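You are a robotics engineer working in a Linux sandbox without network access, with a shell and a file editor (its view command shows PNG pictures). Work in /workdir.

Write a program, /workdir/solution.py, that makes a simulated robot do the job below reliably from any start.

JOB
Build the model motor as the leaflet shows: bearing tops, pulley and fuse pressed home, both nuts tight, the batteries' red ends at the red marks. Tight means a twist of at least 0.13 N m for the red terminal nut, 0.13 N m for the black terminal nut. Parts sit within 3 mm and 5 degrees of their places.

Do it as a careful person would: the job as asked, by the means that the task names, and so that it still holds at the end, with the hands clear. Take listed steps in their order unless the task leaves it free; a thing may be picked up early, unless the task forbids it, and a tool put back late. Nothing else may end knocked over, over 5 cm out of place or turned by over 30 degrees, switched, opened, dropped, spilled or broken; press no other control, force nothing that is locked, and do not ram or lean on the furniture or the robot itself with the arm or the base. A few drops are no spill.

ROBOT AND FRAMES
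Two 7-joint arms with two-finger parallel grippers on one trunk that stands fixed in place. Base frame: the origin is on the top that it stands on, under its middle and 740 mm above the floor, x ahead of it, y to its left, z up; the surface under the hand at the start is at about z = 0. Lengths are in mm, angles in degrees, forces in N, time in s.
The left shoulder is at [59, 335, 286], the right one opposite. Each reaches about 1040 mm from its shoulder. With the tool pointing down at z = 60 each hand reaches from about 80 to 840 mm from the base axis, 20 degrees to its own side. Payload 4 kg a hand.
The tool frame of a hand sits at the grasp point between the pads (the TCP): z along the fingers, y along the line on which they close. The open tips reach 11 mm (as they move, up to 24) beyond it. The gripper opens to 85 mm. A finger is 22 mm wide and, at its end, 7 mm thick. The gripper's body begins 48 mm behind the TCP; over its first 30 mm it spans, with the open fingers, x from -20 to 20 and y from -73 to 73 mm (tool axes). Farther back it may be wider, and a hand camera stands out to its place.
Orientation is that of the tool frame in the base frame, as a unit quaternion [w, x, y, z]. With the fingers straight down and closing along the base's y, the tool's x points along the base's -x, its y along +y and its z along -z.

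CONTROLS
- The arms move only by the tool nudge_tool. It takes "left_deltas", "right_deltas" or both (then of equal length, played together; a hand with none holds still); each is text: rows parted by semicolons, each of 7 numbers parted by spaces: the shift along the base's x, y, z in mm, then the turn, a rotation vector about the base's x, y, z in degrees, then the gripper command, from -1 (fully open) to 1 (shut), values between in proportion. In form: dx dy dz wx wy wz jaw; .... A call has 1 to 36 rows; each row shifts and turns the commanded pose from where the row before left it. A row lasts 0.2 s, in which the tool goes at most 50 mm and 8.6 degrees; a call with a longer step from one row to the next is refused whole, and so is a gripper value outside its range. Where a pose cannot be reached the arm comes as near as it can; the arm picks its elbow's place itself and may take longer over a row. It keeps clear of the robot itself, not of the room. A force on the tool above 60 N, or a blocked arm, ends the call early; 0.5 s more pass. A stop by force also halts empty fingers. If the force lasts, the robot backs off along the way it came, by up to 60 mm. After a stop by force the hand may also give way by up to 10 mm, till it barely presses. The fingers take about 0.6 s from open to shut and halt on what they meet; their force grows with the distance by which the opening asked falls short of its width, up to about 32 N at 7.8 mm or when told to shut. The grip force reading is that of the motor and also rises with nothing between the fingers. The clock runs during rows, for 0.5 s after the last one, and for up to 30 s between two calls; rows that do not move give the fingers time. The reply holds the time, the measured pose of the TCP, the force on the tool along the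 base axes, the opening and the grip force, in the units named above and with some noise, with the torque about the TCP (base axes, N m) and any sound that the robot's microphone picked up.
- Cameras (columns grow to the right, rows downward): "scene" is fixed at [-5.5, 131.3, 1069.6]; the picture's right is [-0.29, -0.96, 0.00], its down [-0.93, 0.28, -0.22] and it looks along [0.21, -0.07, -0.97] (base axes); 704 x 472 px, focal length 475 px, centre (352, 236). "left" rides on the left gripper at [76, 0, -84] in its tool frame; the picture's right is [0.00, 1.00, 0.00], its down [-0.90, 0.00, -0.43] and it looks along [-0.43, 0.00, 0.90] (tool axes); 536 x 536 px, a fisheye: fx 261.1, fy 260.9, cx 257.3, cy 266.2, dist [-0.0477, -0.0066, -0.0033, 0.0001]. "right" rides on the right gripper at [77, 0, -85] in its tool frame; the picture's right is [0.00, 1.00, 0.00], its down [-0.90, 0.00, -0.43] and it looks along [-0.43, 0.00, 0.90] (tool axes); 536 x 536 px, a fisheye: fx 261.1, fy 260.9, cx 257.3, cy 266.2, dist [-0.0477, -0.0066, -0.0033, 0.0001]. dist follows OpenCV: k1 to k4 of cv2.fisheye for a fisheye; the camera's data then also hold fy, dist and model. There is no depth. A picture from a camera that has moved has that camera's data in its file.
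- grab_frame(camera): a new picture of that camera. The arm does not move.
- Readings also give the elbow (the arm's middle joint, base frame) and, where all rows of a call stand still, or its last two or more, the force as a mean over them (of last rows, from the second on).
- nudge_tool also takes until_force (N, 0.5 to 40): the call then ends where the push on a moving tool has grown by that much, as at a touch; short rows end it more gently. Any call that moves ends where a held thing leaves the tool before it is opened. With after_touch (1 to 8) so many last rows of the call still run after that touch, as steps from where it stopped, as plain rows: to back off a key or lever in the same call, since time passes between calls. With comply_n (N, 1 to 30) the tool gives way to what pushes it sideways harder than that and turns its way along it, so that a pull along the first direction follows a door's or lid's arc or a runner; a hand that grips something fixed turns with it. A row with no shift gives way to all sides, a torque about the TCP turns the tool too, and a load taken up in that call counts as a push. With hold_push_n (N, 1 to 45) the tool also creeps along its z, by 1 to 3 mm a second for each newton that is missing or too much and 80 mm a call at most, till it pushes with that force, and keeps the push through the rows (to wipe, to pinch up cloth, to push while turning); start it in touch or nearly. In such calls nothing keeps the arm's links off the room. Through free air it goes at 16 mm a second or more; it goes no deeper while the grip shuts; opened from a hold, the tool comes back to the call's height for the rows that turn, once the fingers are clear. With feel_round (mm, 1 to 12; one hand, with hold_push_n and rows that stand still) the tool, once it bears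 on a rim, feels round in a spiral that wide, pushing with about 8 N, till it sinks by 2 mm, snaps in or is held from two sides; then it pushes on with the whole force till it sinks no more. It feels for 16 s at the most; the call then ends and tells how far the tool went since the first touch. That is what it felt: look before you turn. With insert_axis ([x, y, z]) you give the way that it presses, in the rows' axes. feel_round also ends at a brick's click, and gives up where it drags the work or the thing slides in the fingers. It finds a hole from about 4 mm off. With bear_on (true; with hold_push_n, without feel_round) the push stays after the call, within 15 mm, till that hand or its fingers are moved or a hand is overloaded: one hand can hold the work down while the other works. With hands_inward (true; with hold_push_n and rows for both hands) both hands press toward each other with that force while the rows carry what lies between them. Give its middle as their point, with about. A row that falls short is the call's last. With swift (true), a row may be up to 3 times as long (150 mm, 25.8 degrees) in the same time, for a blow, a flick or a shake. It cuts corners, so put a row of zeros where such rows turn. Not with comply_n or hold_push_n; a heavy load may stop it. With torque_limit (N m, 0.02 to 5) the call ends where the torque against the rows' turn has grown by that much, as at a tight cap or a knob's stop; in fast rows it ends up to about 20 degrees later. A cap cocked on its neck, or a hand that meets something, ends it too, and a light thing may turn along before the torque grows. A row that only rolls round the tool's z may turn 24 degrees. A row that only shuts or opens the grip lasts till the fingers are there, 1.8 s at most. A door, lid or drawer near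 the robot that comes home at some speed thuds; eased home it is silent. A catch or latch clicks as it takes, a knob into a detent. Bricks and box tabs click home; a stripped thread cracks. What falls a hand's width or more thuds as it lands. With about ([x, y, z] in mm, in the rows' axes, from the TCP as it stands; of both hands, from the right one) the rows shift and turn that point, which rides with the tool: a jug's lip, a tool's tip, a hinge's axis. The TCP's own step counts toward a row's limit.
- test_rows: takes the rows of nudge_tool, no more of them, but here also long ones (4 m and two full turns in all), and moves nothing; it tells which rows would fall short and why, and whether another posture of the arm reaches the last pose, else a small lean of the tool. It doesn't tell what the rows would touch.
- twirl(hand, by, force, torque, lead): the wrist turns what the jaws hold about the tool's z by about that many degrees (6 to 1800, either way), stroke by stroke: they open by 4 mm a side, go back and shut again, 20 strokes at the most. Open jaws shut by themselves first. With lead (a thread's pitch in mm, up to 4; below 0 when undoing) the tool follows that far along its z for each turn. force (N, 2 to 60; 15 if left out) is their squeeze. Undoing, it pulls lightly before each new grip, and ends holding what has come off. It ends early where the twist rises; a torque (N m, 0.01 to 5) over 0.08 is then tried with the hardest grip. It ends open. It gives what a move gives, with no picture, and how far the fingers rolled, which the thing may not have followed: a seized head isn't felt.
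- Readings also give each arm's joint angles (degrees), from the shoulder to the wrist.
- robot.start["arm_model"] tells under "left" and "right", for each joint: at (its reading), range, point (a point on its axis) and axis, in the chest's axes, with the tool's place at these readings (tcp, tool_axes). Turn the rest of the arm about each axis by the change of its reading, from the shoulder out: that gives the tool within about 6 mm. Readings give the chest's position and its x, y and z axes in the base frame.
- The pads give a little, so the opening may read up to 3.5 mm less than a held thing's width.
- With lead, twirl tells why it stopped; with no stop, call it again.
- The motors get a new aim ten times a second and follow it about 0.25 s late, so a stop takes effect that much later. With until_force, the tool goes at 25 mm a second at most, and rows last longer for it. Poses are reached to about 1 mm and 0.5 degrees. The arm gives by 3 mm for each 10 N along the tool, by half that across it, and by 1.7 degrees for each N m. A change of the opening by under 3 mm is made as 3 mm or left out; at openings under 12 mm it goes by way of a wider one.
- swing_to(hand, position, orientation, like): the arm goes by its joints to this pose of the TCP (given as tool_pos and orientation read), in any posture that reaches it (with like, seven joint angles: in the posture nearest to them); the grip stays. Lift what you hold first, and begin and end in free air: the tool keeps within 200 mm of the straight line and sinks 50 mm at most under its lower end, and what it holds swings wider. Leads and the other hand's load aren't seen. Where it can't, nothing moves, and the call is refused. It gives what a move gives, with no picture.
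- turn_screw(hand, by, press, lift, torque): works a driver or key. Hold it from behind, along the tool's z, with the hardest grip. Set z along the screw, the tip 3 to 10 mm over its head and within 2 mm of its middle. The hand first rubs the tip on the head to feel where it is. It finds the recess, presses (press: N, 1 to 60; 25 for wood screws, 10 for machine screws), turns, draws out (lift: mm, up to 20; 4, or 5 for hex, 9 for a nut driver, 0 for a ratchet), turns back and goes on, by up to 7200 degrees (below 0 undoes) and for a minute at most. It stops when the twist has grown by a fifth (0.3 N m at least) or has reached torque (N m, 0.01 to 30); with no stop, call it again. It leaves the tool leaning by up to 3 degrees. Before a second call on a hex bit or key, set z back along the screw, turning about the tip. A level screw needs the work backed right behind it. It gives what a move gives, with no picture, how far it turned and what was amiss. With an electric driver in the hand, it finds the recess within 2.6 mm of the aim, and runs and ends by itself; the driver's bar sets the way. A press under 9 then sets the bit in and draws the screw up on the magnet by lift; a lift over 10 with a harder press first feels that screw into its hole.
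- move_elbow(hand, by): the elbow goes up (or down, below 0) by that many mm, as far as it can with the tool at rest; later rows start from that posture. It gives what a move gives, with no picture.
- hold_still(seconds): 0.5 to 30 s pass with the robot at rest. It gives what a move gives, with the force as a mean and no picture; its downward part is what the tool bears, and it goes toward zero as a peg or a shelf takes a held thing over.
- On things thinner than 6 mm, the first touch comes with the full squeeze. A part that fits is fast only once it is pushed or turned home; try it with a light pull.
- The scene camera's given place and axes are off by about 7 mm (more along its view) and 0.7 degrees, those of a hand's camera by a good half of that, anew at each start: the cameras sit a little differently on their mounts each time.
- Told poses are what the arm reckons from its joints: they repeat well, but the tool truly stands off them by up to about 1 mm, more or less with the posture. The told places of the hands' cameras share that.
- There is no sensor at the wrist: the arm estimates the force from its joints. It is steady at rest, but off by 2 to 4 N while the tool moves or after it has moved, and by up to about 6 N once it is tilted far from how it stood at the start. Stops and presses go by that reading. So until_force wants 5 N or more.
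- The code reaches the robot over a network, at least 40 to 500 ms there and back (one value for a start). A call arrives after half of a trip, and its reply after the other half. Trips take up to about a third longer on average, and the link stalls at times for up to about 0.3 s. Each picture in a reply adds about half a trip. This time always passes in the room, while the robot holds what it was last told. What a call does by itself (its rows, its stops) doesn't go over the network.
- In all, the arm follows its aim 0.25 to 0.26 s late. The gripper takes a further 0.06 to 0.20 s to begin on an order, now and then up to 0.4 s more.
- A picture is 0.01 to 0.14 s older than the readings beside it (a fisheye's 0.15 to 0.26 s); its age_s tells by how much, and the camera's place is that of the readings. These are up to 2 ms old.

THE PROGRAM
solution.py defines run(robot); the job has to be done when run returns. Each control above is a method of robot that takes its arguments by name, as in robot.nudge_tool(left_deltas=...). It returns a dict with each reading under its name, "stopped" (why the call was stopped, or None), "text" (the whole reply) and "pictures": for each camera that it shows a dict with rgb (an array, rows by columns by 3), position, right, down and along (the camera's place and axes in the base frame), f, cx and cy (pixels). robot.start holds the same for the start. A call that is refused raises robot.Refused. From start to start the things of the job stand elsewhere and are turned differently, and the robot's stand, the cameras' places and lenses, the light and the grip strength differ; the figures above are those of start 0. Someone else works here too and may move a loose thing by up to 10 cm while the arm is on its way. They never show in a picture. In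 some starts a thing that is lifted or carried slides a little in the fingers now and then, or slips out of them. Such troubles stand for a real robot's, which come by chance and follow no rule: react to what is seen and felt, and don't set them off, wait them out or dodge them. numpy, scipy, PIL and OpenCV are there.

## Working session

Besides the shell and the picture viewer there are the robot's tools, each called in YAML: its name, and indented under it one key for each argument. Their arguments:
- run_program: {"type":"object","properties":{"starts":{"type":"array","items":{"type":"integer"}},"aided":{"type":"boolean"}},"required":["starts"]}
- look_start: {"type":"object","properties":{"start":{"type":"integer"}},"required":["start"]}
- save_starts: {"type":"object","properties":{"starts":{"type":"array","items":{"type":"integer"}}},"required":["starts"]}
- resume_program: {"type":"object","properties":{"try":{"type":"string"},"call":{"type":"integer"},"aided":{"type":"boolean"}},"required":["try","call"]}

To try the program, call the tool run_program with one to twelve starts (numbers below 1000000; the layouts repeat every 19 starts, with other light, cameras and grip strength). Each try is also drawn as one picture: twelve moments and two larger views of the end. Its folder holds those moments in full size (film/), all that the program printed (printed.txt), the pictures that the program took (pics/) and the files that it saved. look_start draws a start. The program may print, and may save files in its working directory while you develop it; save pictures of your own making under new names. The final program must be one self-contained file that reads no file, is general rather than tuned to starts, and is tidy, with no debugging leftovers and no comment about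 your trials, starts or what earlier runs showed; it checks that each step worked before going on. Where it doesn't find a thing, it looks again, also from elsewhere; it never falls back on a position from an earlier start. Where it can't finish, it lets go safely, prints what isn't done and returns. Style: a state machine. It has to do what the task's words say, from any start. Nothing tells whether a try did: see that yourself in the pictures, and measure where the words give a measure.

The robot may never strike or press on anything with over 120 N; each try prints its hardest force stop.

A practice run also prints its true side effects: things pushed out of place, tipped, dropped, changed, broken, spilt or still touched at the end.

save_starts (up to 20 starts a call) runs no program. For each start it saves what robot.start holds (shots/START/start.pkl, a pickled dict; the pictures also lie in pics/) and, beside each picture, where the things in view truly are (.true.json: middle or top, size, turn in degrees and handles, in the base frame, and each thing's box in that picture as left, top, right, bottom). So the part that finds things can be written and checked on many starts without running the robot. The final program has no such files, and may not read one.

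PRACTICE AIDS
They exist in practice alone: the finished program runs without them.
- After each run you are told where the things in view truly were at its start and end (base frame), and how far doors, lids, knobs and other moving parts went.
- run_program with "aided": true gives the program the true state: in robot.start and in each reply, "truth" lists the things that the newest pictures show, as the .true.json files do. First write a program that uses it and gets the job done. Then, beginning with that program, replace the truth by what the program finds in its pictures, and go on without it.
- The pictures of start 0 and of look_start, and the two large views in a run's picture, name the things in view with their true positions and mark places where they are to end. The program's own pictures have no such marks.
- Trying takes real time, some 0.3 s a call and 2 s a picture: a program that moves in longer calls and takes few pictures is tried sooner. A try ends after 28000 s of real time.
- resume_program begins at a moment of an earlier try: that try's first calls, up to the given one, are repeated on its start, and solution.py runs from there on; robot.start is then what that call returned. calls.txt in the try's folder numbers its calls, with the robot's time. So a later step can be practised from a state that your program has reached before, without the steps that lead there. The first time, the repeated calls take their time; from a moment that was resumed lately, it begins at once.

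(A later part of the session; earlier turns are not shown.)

View /workdir/tmp/scenes0.jpg

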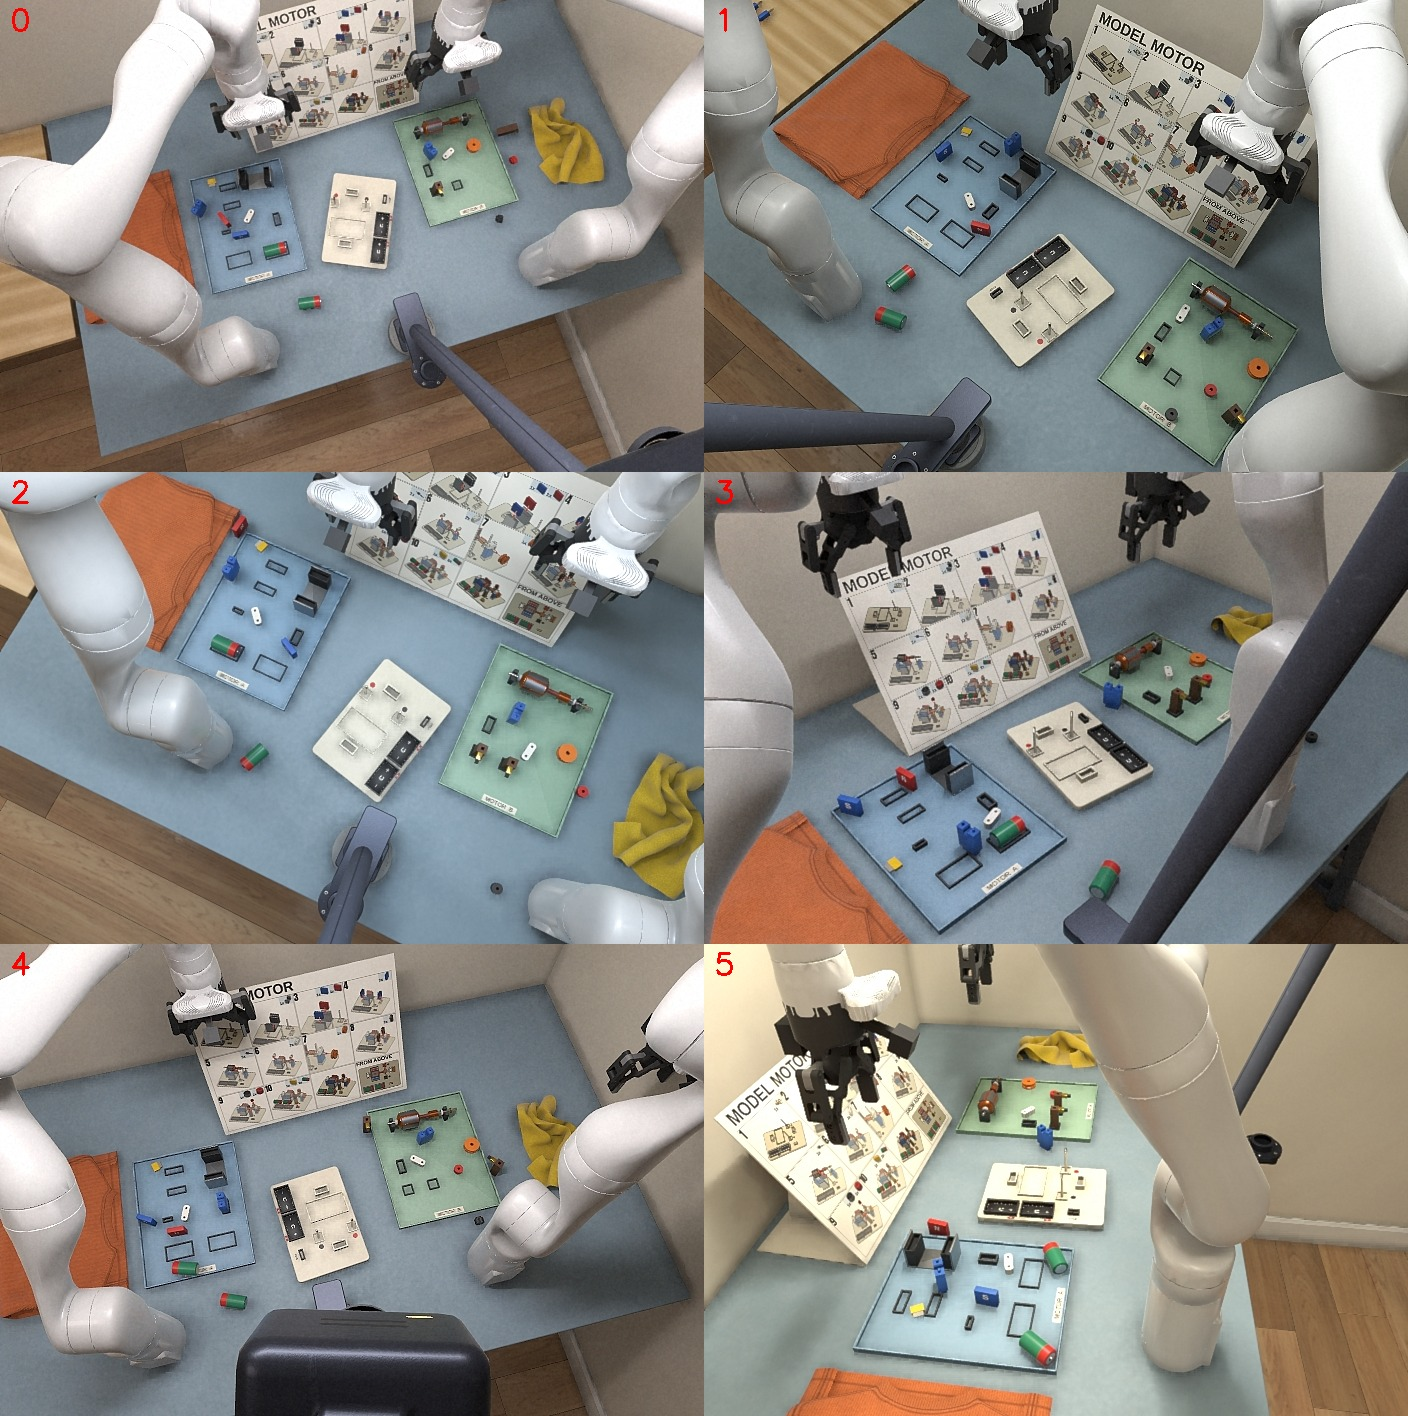

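View /workdir/tmp/scenes1.jpg

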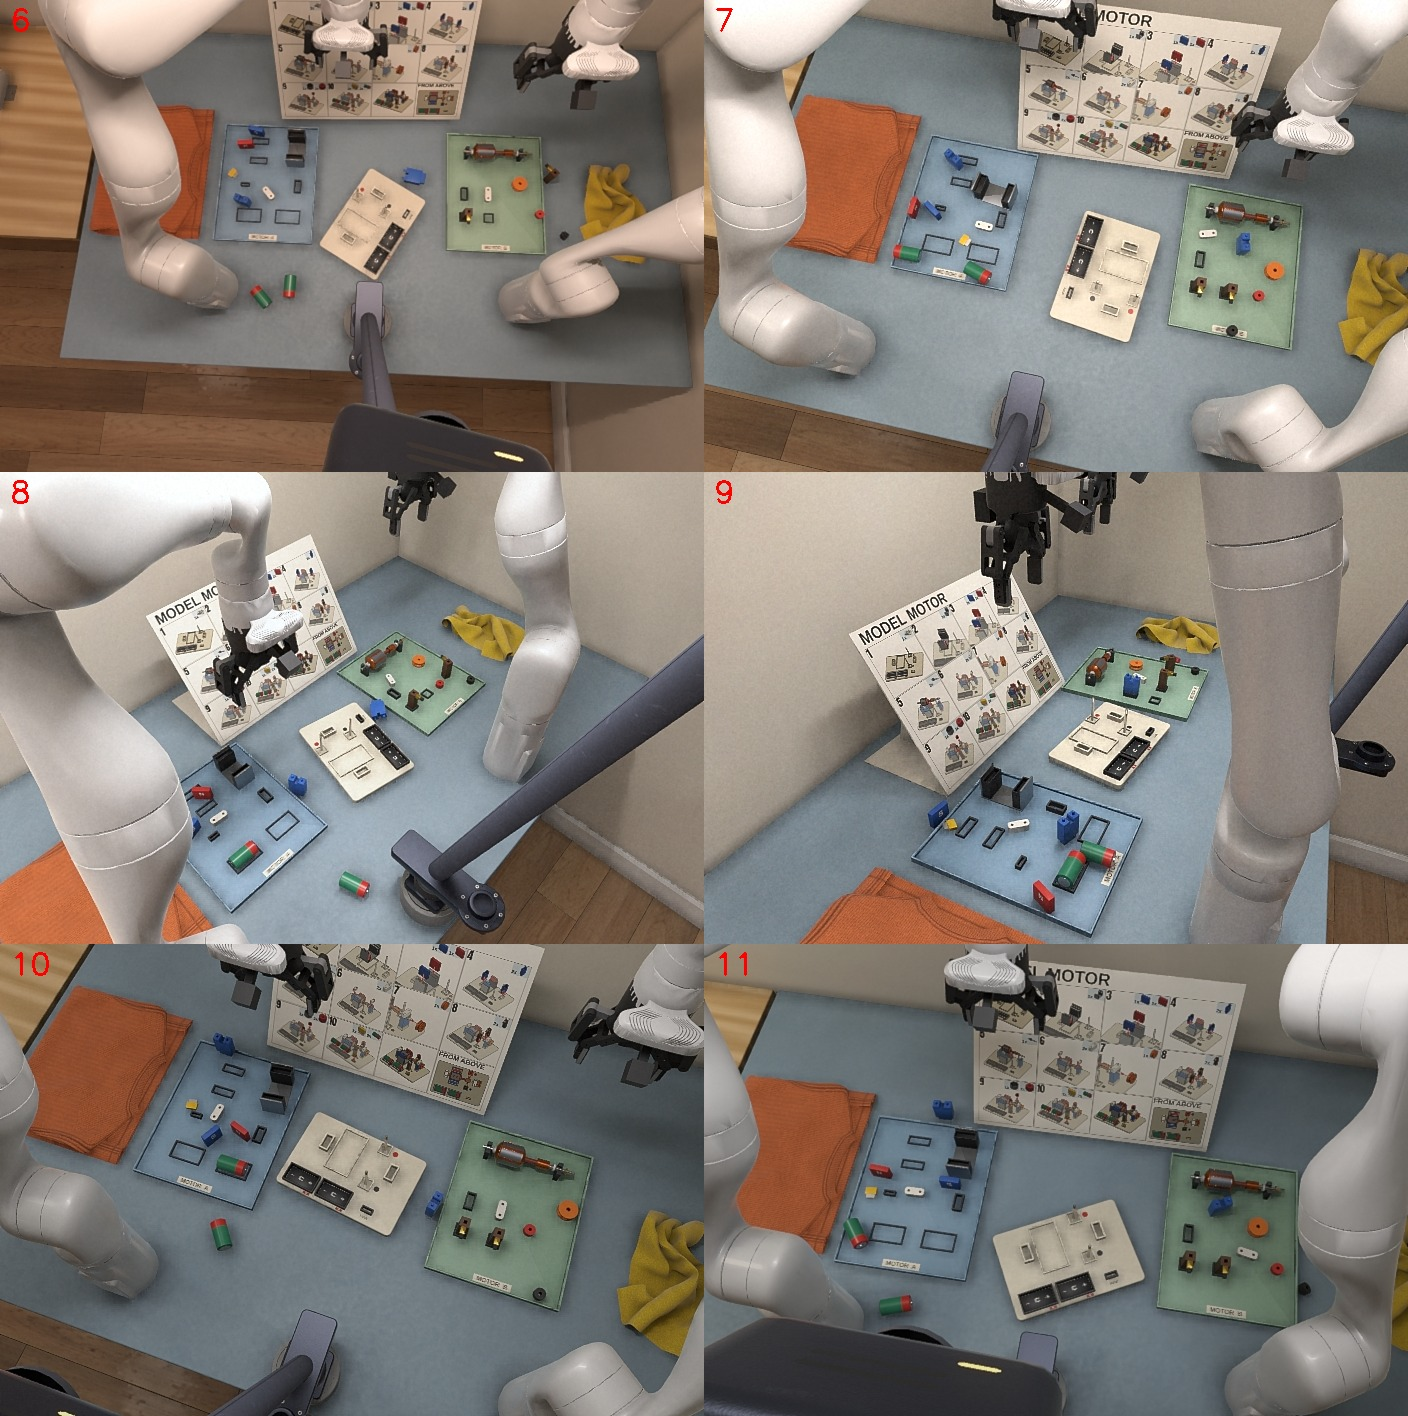

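View /workdir/tmp/scenes2.jpg

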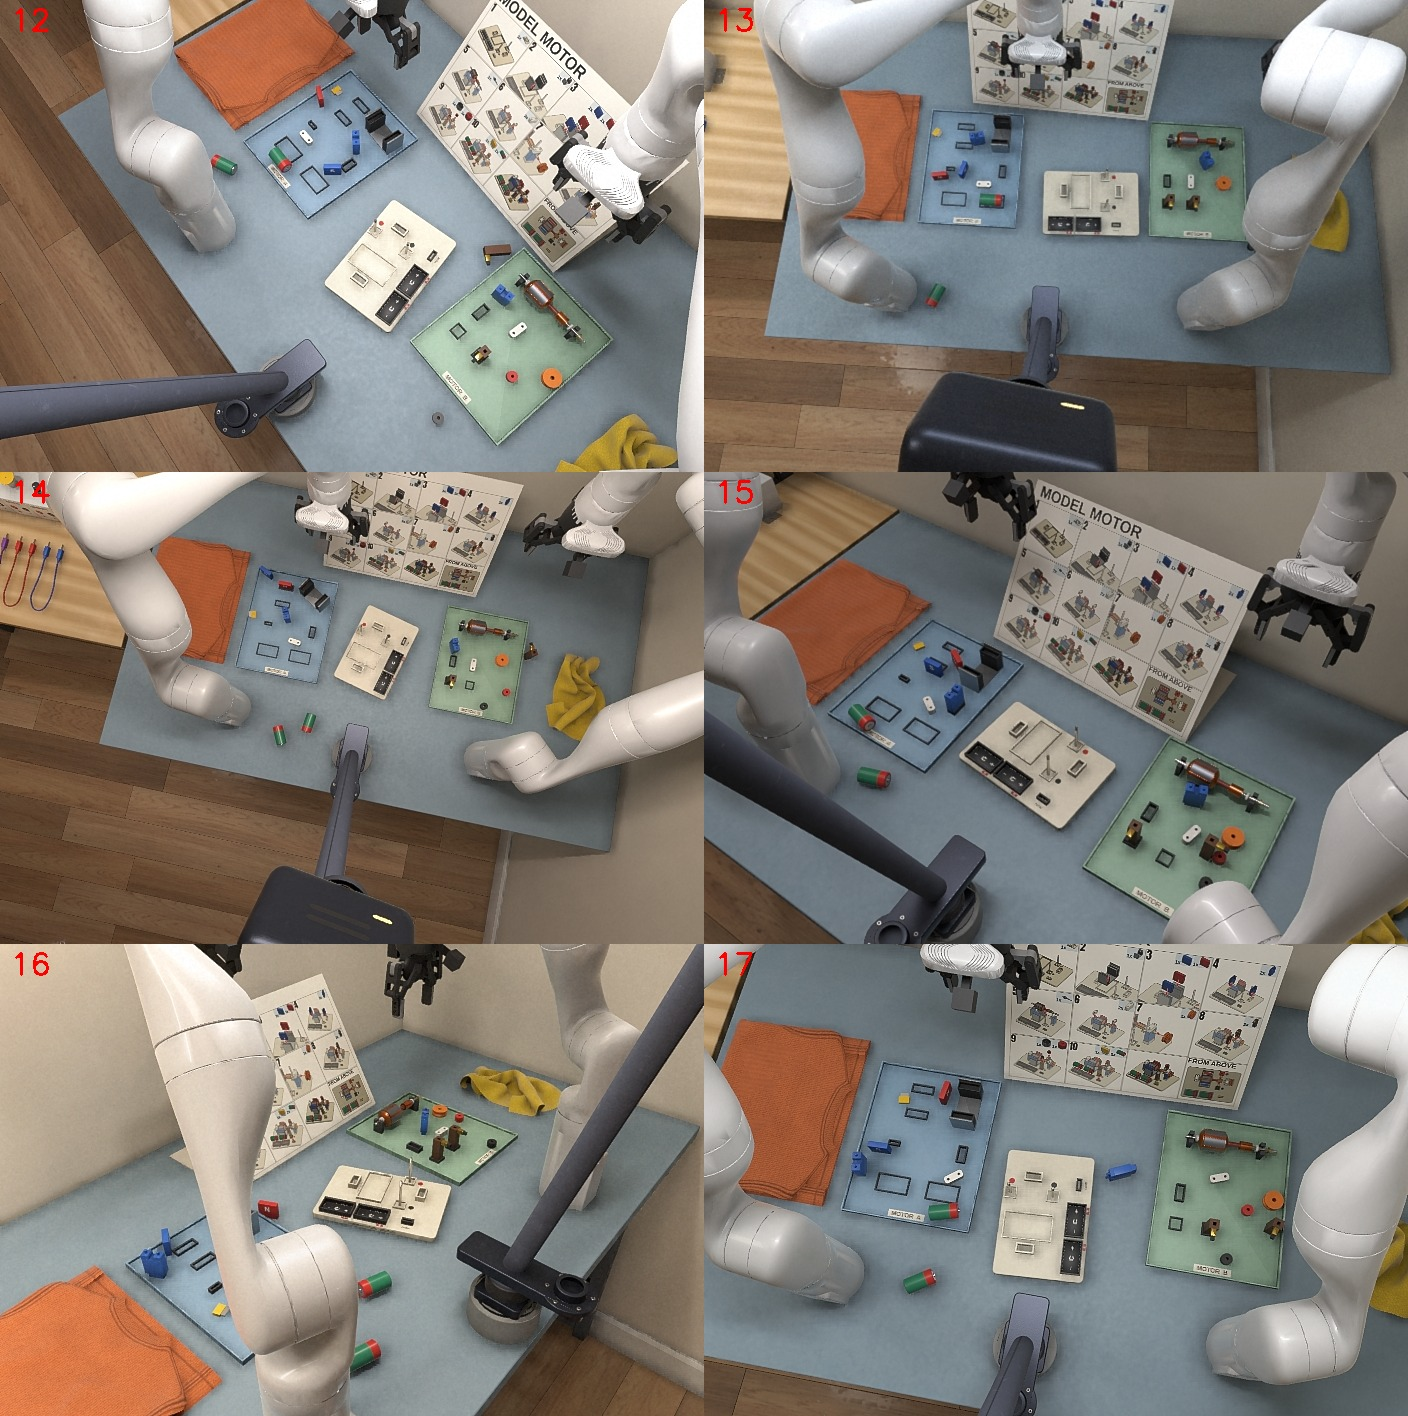

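```bash
cd /workdir; cat > geo.py <<'EOF'
import numpy as np, cv2, pickle, json
def project(p, P):
    P=np.asarray(P,float); d=P-p['position']
    x=d@p['right']; y=d@p['down']; z=d@p['along']
    if p.get('model')=='fisheye':
        r=np.hypot(x,y); th=np.arctan2(r,z); k=p['dist']; t2=th*th
        td=th*(1+t2*(k[0]+t2*(k[1]+t2*(k[2]+t2*k[3])))); s=td/np.maximum(r,1e-9)
        return np.stack([p['cx']+p['f']*x*s,p['cy']+p['fy']*y*s],-1)
    return np.stack([p['cx']+p['f']*x/z,p['cy']+p['f']*y/z],-1)
def ray(p,uv):
    uv=np.asarray(uv,float)
    x=(uv[...,0]-p['cx'])/p['f']; y=(uv[...,1]-p['cy'])/p.get('fy',p['f'])
    if p.get('model')=='fisheye':
        td=np.hypot(x,y); th=td.copy(); k=p['dist']
        for _ in range(8):
            t2=th*th; th=td/(1+t2*(k[0]+t2*(k[1]+t2*(k[2]+t2*k[3]))))
        s=np.sin(th)/np.maximum(td,1e-9); v=np.stack([x*s,y*s,np.cos(th)],-1)
    else:
        v=np.stack([x,y,np.ones_like(x)],-1); v/=np.linalg.norm(v,axis=-1,keepdims=True)
    return v@np.array([p['right'],p['down'],p['along']])
def onz(p,uv,z):
    r=ray(p,uv); t=(z-p['position'][2])/r[...,2]
    return p['position']+r*t[...,None]
def tri(obs):
    A=np.zeros((3,3));b=np.zeros(3)
    for p,uv in obs:
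        r=ray(p,uv);M=np.eye(3)-np.outer(r,r);A+=M;b+=M@p['position']
    return np.linalg.solve(A,b)
def start(s): return pickle.load(open(f'/workdir/shots/{s}/start.pkl','rb'))
def loadpic(path):
    p=json.load(open(path.replace('.png','.json')))
    for k in ('position','right','down','along','dist'):
        if k in p: p[k]=np.array(p[k],float)
    p['rgb']=cv2.imread(path)[:,:,::-1].copy()
    return p
def plane(p,o,u,v,w,h,s):
    a,b=np.meshgrid(np.arange(int(w*s))/s,np.arange(int(h*s))/s)
    P=np.asarray(o,float)+a[...,None]*np.asarray(u,float)+b[...,None]*np.asarray(v,float)
    uv=project(p,P).astype(np.float32)
    return cv2.remap(p['rgb'],uv[...,0],uv[...,1],cv2.INTER_CUBIC)
def save(n,im): cv2.imwrite(n,np.ascontiguousarray(im[:,:,::-1]))
EOF
python3 -c "
from geo import *
d=start(0);P=d['pictures']
print(tri([(P['left'],(289,259)),(P['scene'],(251,153))]))
print(tri([(P['right'],(238,264)),(P['scene'],(419,104))]))
print(onz(P['left'],(289,259),0),onz(P['right'],(238,264),0))
d=start(1);P=d['pictures'];print(onz(P['scene'],(532,268),0))
print(tri([(P['scene'],(393,4)),(P['left'],(289,259))]))
save('tmp/a.png',np.hstack([P['left']['rgb'],P['right']['rgb']]))
"
```

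```text
[ 594.6174633   251.10068641 -194.87621897]
[ 508.15025554 -196.4756356     7.54224409]
[513.210268   225.85185712   0.        ] [ 521.42199573 -198.02725124    0.        ]
[ 518.17395186 -186.64730338    0.        ]
[355.69483861 124.54195174 525.33037138]
```

View /workdir/tmp/a.png

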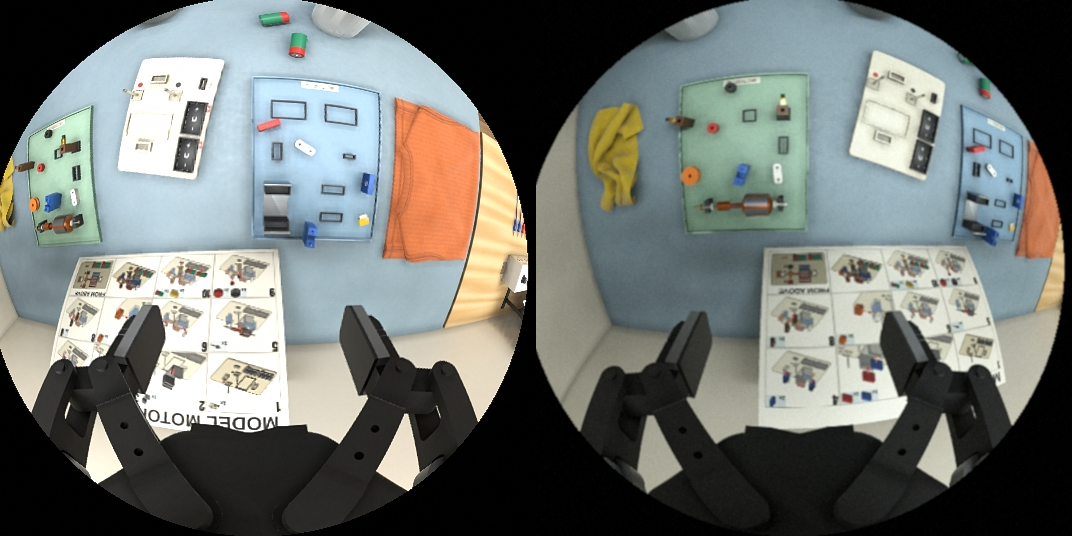

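```bash
cd /workdir; python3 -c "
from geo import *
d=start(1);P=d['pictures'];p=P['scene']
r=ray(p,(393,4)); 
for y in (225,235):
  t=(y-p['position'][1])/r[1]; print(p['position']+r*t)
print(onz(P['left'],(277,249),0),onz(P['right'],(763-536,248),0))
p=P['left']; r=ray(p,(289,425));t=(232-p['position'][1])/r[1]; print(p['position']+r*t)
print(tri([(P['scene'],(393,4)),(P['left'],(289,428))]))
"
cat > mot.py <<'EOF'
import numpy as np, pickle, json
from scipy.spatial.transform import Rotation as Rot
def q2R(q): return Rot.from_quat([q[1],q[2],q[3],q[0]]).as_matrix()
def R2q(R):
    q=Rot.from_matrix(R).as_quat(); return [float(q[3]),float(q[0]),float(q[1]),float(q[2])]
def rx(a): return Rot.from_euler('x',a,degrees=True).as_matrix()
def ry(a): return Rot.from_euler('y',a,degrees=True).as_matrix()
def rz(a): return Rot.from_euler('z',a,degrees=True).as_matrix()
DOWN=np.diag([-1.,1,-1])
class Bot:
    def __init__(s,robot):
        s.r=robot; s.last=robot.start; s.jaw={'left':-1,'right':-1}
        s.cmd={h:s.meas(h) for h in s.jaw}; s.n=0
    def meas(s,h): return np.array(s.last[h+'_tool_pos'],float),q2R(s.last[h+'_orientation'])
    def rows(s,h,p,R,step=40,turn=8,jaw=None,frm=None):
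        p0,R0=frm or s.cmd[h]; d=np.asarray(p,float)-p0; w=Rot.from_matrix(R@R0.T).as_rotvec(degrees=True)
        n=max(1,int(np.ceil(max(np.linalg.norm(d)/step,np.linalg.norm(w)/turn))))
        j=s.jaw[h] if jaw is None else jaw
        return [list(d/n)+list(w/n)+[j]]*n
    def send(s,h,rows,**kw):
        for i in range(0,len(rows),36):
            s.last=s.r.nudge_tool(**{h+'_deltas':'; '.join(' '.join('%.3f'%v for v in r) for r in rows[i:i+36])},**kw)
            if s.last['stopped']: print('STOP',s.last['stopped']); break
        s.jaw[h]=rows[-1][6]
        return s.last
    def go(s,h,p,R=None,step=40,turn=8,jaw=None,**kw):
        R=s.cmd[h][1] if R is None else R
        r=s.send(h,s.rows(h,p,R,step,turn,jaw),**kw)
        s.cmd[h]=(np.asarray(p,float),R)
        e=np.linalg.norm(s.meas(h)[0]-s.cmd[h][0])
        if r['stopped'] or e>4:
            print('off',e); s.cmd[h]=s.meas(h)
        return r
    def pic(s,c,name=None):
        r=s.r.grab_frame(camera=c); p=r['pictures'][c]
        if name: pickle.dump(p,open(name+'.pkl','wb'))
        return p
EOF
cat > solution.py <<'EOF'
import sys,os
print(os.getcwd(), os.listdir('.'), os.path.exists('/workdir/mot.py'))
sys.path.insert(0,'/workdir')
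from mot import *
def run(robot):
    b=Bot(robot)
    print(robot.start.keys())
    r=b.go('left',[400,150,300]); print(r['text'], r.keys(), r['pictures'].keys())
    print(robot.test_rows(left_deltas='0 0 -100 0 0 0 -1; 900 0 0 0 0 0 -1')['text'])
    r=robot.grab_frame(camera='left'); print(r['text'],r.keys())
    print(dir(robot))
EOF
```

```text
[636.0974477  225.         286.67514734]
[651.54289204 235.         269.82737257]
[513.60765225 219.92142405   0.        ] [ 531.13433065 -198.73704163    0.        ]
[691.93772491 232.         237.2043296 ]
[645.58032691 228.63715899 271.56501574]
```

run_program:
  starts: [1]
  aided: true

```text
start 1: the program ran to its end; ended at 2 s after 3 calls; force stops 0; side effects: none; picture: runs/003_start1/film.png
truly, at the start (base frame, mm): motor base middle [270.0, 41.0, 34.0], turned 167.0 degrees; steel yoke middle [434.0, 219.0, 28.0], turned -90.0 degrees; red magnet middle [305.0, 206.0, 20.0], turned -69.0 degrees; blue magnet middle [389.0, 372.0, 20.0], turned -5.0 degrees; bearing post middle [478.0, 273.0, 31.0], turned 84.0 degrees; bearing post middle [392.0, -223.0, 31.0], turned -109.0 degrees; wound armature middle [443.0, -232.0, 29.0], turned -97.0 degrees; brush holder middle [283.0, -160.0, 29.0], turned -90.0 degrees; brush holder middle [290.0, -329.0, 29.0], turned -18.0 degrees; fat green battery middle [83.0, 217.0, 13.0], turned 107.0 degrees; fat green battery middle [148.0, 254.0, 13.0], turned -8.0 degrees; bearing top middle [339.0, 263.0, 11.0], turned 150.0 degrees; bearing top middle [394.0, -169.0, 11.0], turned -85.0 degrees; orange pulley middle [389.0, -318.0, 12.0], turned 75.0 degrees; red terminal nut middle [310.0, -275.0, 12.0], turned -90.0 degrees; black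 terminal nut middle [239.0, -246.0, 12.0], turned 160.0 degrees
truly, at the end (base frame, mm): motor base middle [270.0, 41.0, 34.0], turned 167.0 degrees; steel yoke middle [434.0, 219.0, 28.0], turned -90.0 degrees; red magnet middle [305.0, 206.0, 20.0], turned -69.0 degrees; blue magnet middle [389.0, 372.0, 20.0], turned -5.0 degrees; bearing post middle [478.0, 273.0, 31.0], turned 84.0 degrees; bearing post middle [392.0, -223.0, 31.0], turned -109.0 degrees; wound armature middle [443.0, -232.0, 29.0], turned -97.0 degrees; brush holder middle [283.0, -160.0, 29.0], turned -90.0 degrees; brush holder middle [290.0, -329.0, 29.0], turned -18.0 degrees; fat green battery middle [83.0, 217.0, 13.0], turned 107.0 degrees; fat green battery middle [148.0, 254.0, 13.0], turned -8.0 degrees; bearing top middle [339.0, 263.0, 11.0], turned 150.0 degrees; bearing top middle [394.0, -169.0, 11.0], turned -85.0 degrees; orange pulley middle [389.0, -318.0, 12.0], turned 75.0 degrees; red terminal nut middle [310.0, -275.0, 12.0], turned -90.0 degrees; black terminal nut middle [239.0, -246.0, 12.0], turned 160.0 degrees
/workdir/runs/003_start1 ['.link', 'solution.py', 'printed.txt', 'pics'] True
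dict_keys(['stopped', 'text', 'time_s', 'left_tool_pos', 'left_orientation', 'left_wrist_force', 'left_ft_torque', 'left_gripper_width', 'left_grasp_force', 'left_joint angles', 'left_elbow', 'right_tool_pos', 'right_orientation', 'right_wrist_force', 'right_ft_torque', 'right_gripper_width', 'right_grasp_force', 'right_joint angles', 'right_elbow', 'chest position', 'chest axes', 'truth', 'pictures', 'arm_model'])
time_s: 1.2
left_tool_pos: [400.0, 149.6, 299.7]
left_orientation: [0.0, 0.0, 1.0, 0.001]
left_wrist_force: [0.0, 0.3, 1.6]
left_ft_torque: [-0.06, -0.05, 0.01]
left_gripper_width: 85.1
left_grasp_force: 0.1
left_joint angles: [-3.5, 15.4, -40.4, 93.9, 10.3, 74.5, 141.4]
left_elbow: [166.9, 343.1, 693.1]
right_tool_pos: [437.6, -144.1, 350.7]
right_orientation: [0.0, 0.001, 1.0, 0.0]
right_wrist_force: [0.1, -0.1, 0.2]
right_ft_torque: [0.02, -0.03, -0.02]
right_gripper_width: 85.1
right_grasp_force: 0.1
right_joint angles: [3.3, 17.7, -32.1, 80.2, 9.3, 84.7, 145.0]
right_elbow: [184.9, -329.0, 688.1]
left joints allow a turn about the tool's z of: [90.0, -330.0]
chest position: [-0.1, -0.1, 285.8]
chest axes: [[1.0, 0.0, 0.0], [0.0, 1.0, 0.0], [0.0, 0.0, 1.0]] dict_keys(['stopped', 'text', 'time_s', 'left_tool_pos', 'left_orientation', 'left_wrist_force', 'left_ft_torque', 'left_gripper_width', 'left_grasp_force', 'left_joint angles', 'left_elbow', 'right_tool_pos', 'right_orientation', 'right_wrist_force', 'right_ft_torque', 'right_gripper_width', 'right_grasp_force', 'right_joint angles', 'right_elbow', "left joints allow a turn about the tool's z of", 'chest position', 'chest axes', 'truth', 'pictures']) dict_keys([])
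left hand would fall short: row 2 (row 2: joint 4 at its end (1 is at the shoulder); short by 562.0 mm and 0.0 degrees; no clear posture reaches the last pose from here)
taken dict_keys(['stopped', 'text', 'taken', 'truth', 'pictures'])
['Refused', '__class__', '__delattr__', '__dict__', '__dir__', '__doc__', '__eq__', '__firstlineno__', '__format__', '__ge__', '__getattr__', '__getattribute__', '__getstate__', '__gt__', '__hash__', '__init__', '__init_subclass__', '__le__', '__lt__', '__module__', '__ne__', '__new__', '__reduce__', '__reduce_ex__', '__repr__', '__setattr__', '__sizeof__', '__static_attributes__', '__str__', '__subclasshook__', '__weakref__', '_answer', '_n', 'start']
```

```bash
cd /workdir; cat > solution.py <<'EOF'
import sys,os
sys.path.insert(0,'/workdir')
from mot import *
def run(robot):
    b=Bot(robot)
    b.go('right',[330,-330,330])
    up=np.array([0.423,0,0.906]); n=np.array([-0.906,0,0.423])
    R=ry(-39.5)@DOWN
    b.go('left',[400,170,330],R)
    k=0
    for s,ys in ((215,(172,67,-38,-143)),(135,(-143,-38,67,172)),(70,(172,67,-38,-143))):
        for y in ys:
            cam=np.array([518,y,0])+up*s+n*142
            p=cam-R@np.array([76,0,-84])
            b.go('left',p,R)
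            robot.hold_still(seconds=0.5)
            b.pic('left',f'leaf{k}');k+=1
EOF
```

```text
(no output)
```

run_program:
  starts: [1]

```text
start 1: the program ran to its end; ended at 39 s after 38 calls; force stops 0; side effects: none; picture: runs/004_start1/film.png
truly, at the start (base frame, mm): motor base middle [270.0, 41.0, 34.0], turned 167.0 degrees; steel yoke middle [434.0, 219.0, 28.0], turned -90.0 degrees; red magnet middle [305.0, 206.0, 20.0], turned -69.0 degrees; blue magnet middle [389.0, 372.0, 20.0], turned -5.0 degrees; bearing post middle [478.0, 273.0, 31.0], turned 84.0 degrees; bearing post middle [392.0, -223.0, 31.0], turned -109.0 degrees; wound armature middle [443.0, -232.0, 29.0], turned -97.0 degrees; brush holder middle [283.0, -160.0, 29.0], turned -90.0 degrees; brush holder middle [290.0, -329.0, 29.0], turned -18.0 degrees; fat green battery middle [83.0, 217.0, 13.0], turned 107.0 degrees; fat green battery middle [148.0, 254.0, 13.0], turned -8.0 degrees; bearing top middle [339.0, 263.0, 11.0], turned 150.0 degrees; bearing top middle [394.0, -169.0, 11.0], turned -85.0 degrees; orange pulley middle [389.0, -318.0, 12.0], turned 75.0 degrees; red terminal nut middle [310.0, -275.0, 12.0], turned -90.0 degrees; black terminal nut middle [239.0, -246.0, 12.0], turned 160.0 degrees
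truly, at the end (base frame, mm): motor base middle [270.0, 41.0, 34.0], turned 167.0 degrees; steel yoke middle [434.0, 219.0, 28.0], turned -90.0 degrees; red magnet middle [305.0, 206.0, 20.0], turned -69.0 degrees; blue magnet middle [389.0, 372.0, 20.0], turned -5.0 degrees; bearing post middle [478.0, 273.0, 31.0], turned 84.0 degrees; bearing post middle [392.0, -223.0, 31.0], turned -109.0 degrees; wound armature middle [443.0, -232.0, 29.0], turned -97.0 degrees; brush holder middle [283.0, -160.0, 29.0], turned -90.0 degrees; brush holder middle [290.0, -329.0, 29.0], turned -18.0 degrees; fat green battery middle [83.0, 217.0, 13.0], turned 107.0 degrees; fat green battery middle [148.0, 254.0, 13.0], turned -8.0 degrees; bearing top middle [339.0, 263.0, 11.0], turned 150.0 degrees; bearing top middle [394.0, -169.0, 11.0], turned -85.0 degrees; orange pulley middle [389.0, -318.0, 12.0], turned 75.0 degrees; red terminal nut middle [310.0, -275.0, 12.0], turned -90.0 degrees; black terminal nut middle [239.0, -246.0, 12.0], turned 160.0 degrees
```

```bash
cd /workdir; ls runs/004_start1 runs/004_start1/pics | head -60; cat runs/004_start1/calls.txt | head; python3 -c "
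from geo import *
up=np.array([0.423,0,0.906])
k=0;rows=[]
for s,ys in ((215,(172,67,-38,-143)),(135,(-143,-38,67,172)),(70,(172,67,-38,-143))):
    row={}
    for y in ys:
        p=pickle.load(open(f'runs/004_start1/leaf{k}.pkl','rb'));k+=1
        im=plane(p,np.array([518,y+65,0])+up*(s+50-(20 if s==70 else 0)),[0,-1,0],-up,130,110,6)
        row[-y]=im
    r=[row[a] for a in sorted(row)]
    save(f'tmp/leaf{s}.png',np.vstack([np.hstack(r[:2]),np.hstack(r[2:])]))
"
```

```text
runs/004_start1:
calls.txt
film
film.png
leaf0.pkl
leaf1.pkl
leaf10.pkl
leaf11.pkl
leaf2.pkl
leaf3.pkl
leaf4.pkl
leaf5.pkl
leaf6.pkl
leaf7.pkl
leaf8.pkl
leaf9.pkl
pics
printed.txt
solution.py

runs/004_start1/pics:
000_left.json
000_left.png
000_right.json
000_right.png
000_scene.json
000_scene.png
006_left.json
006_left.png
009_left.json
009_left.png
013_left.json
013_left.png
016_left.json
016_left.png
020_left.json
020_left.png
023_left.json
023_left.png
027_left.json
027_left.png
030_left.json
030_left.png
034_left.json
034_left.png
037_left.json
037_left.png
041_left.json
041_left.png
044_left.json
044_left.png
1 3.1 s nudge_tool
2 4.8 s nudge_tool
3 6.9 s nudge_tool
4 8.0 s hold_still
5 8.1 s grab_frame
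6 10.2 s nudge_tool
7 11.3 s hold_still
8 11.4 s grab_frame
9 12.7 s nudge_tool
10 13.9 s hold_still
```

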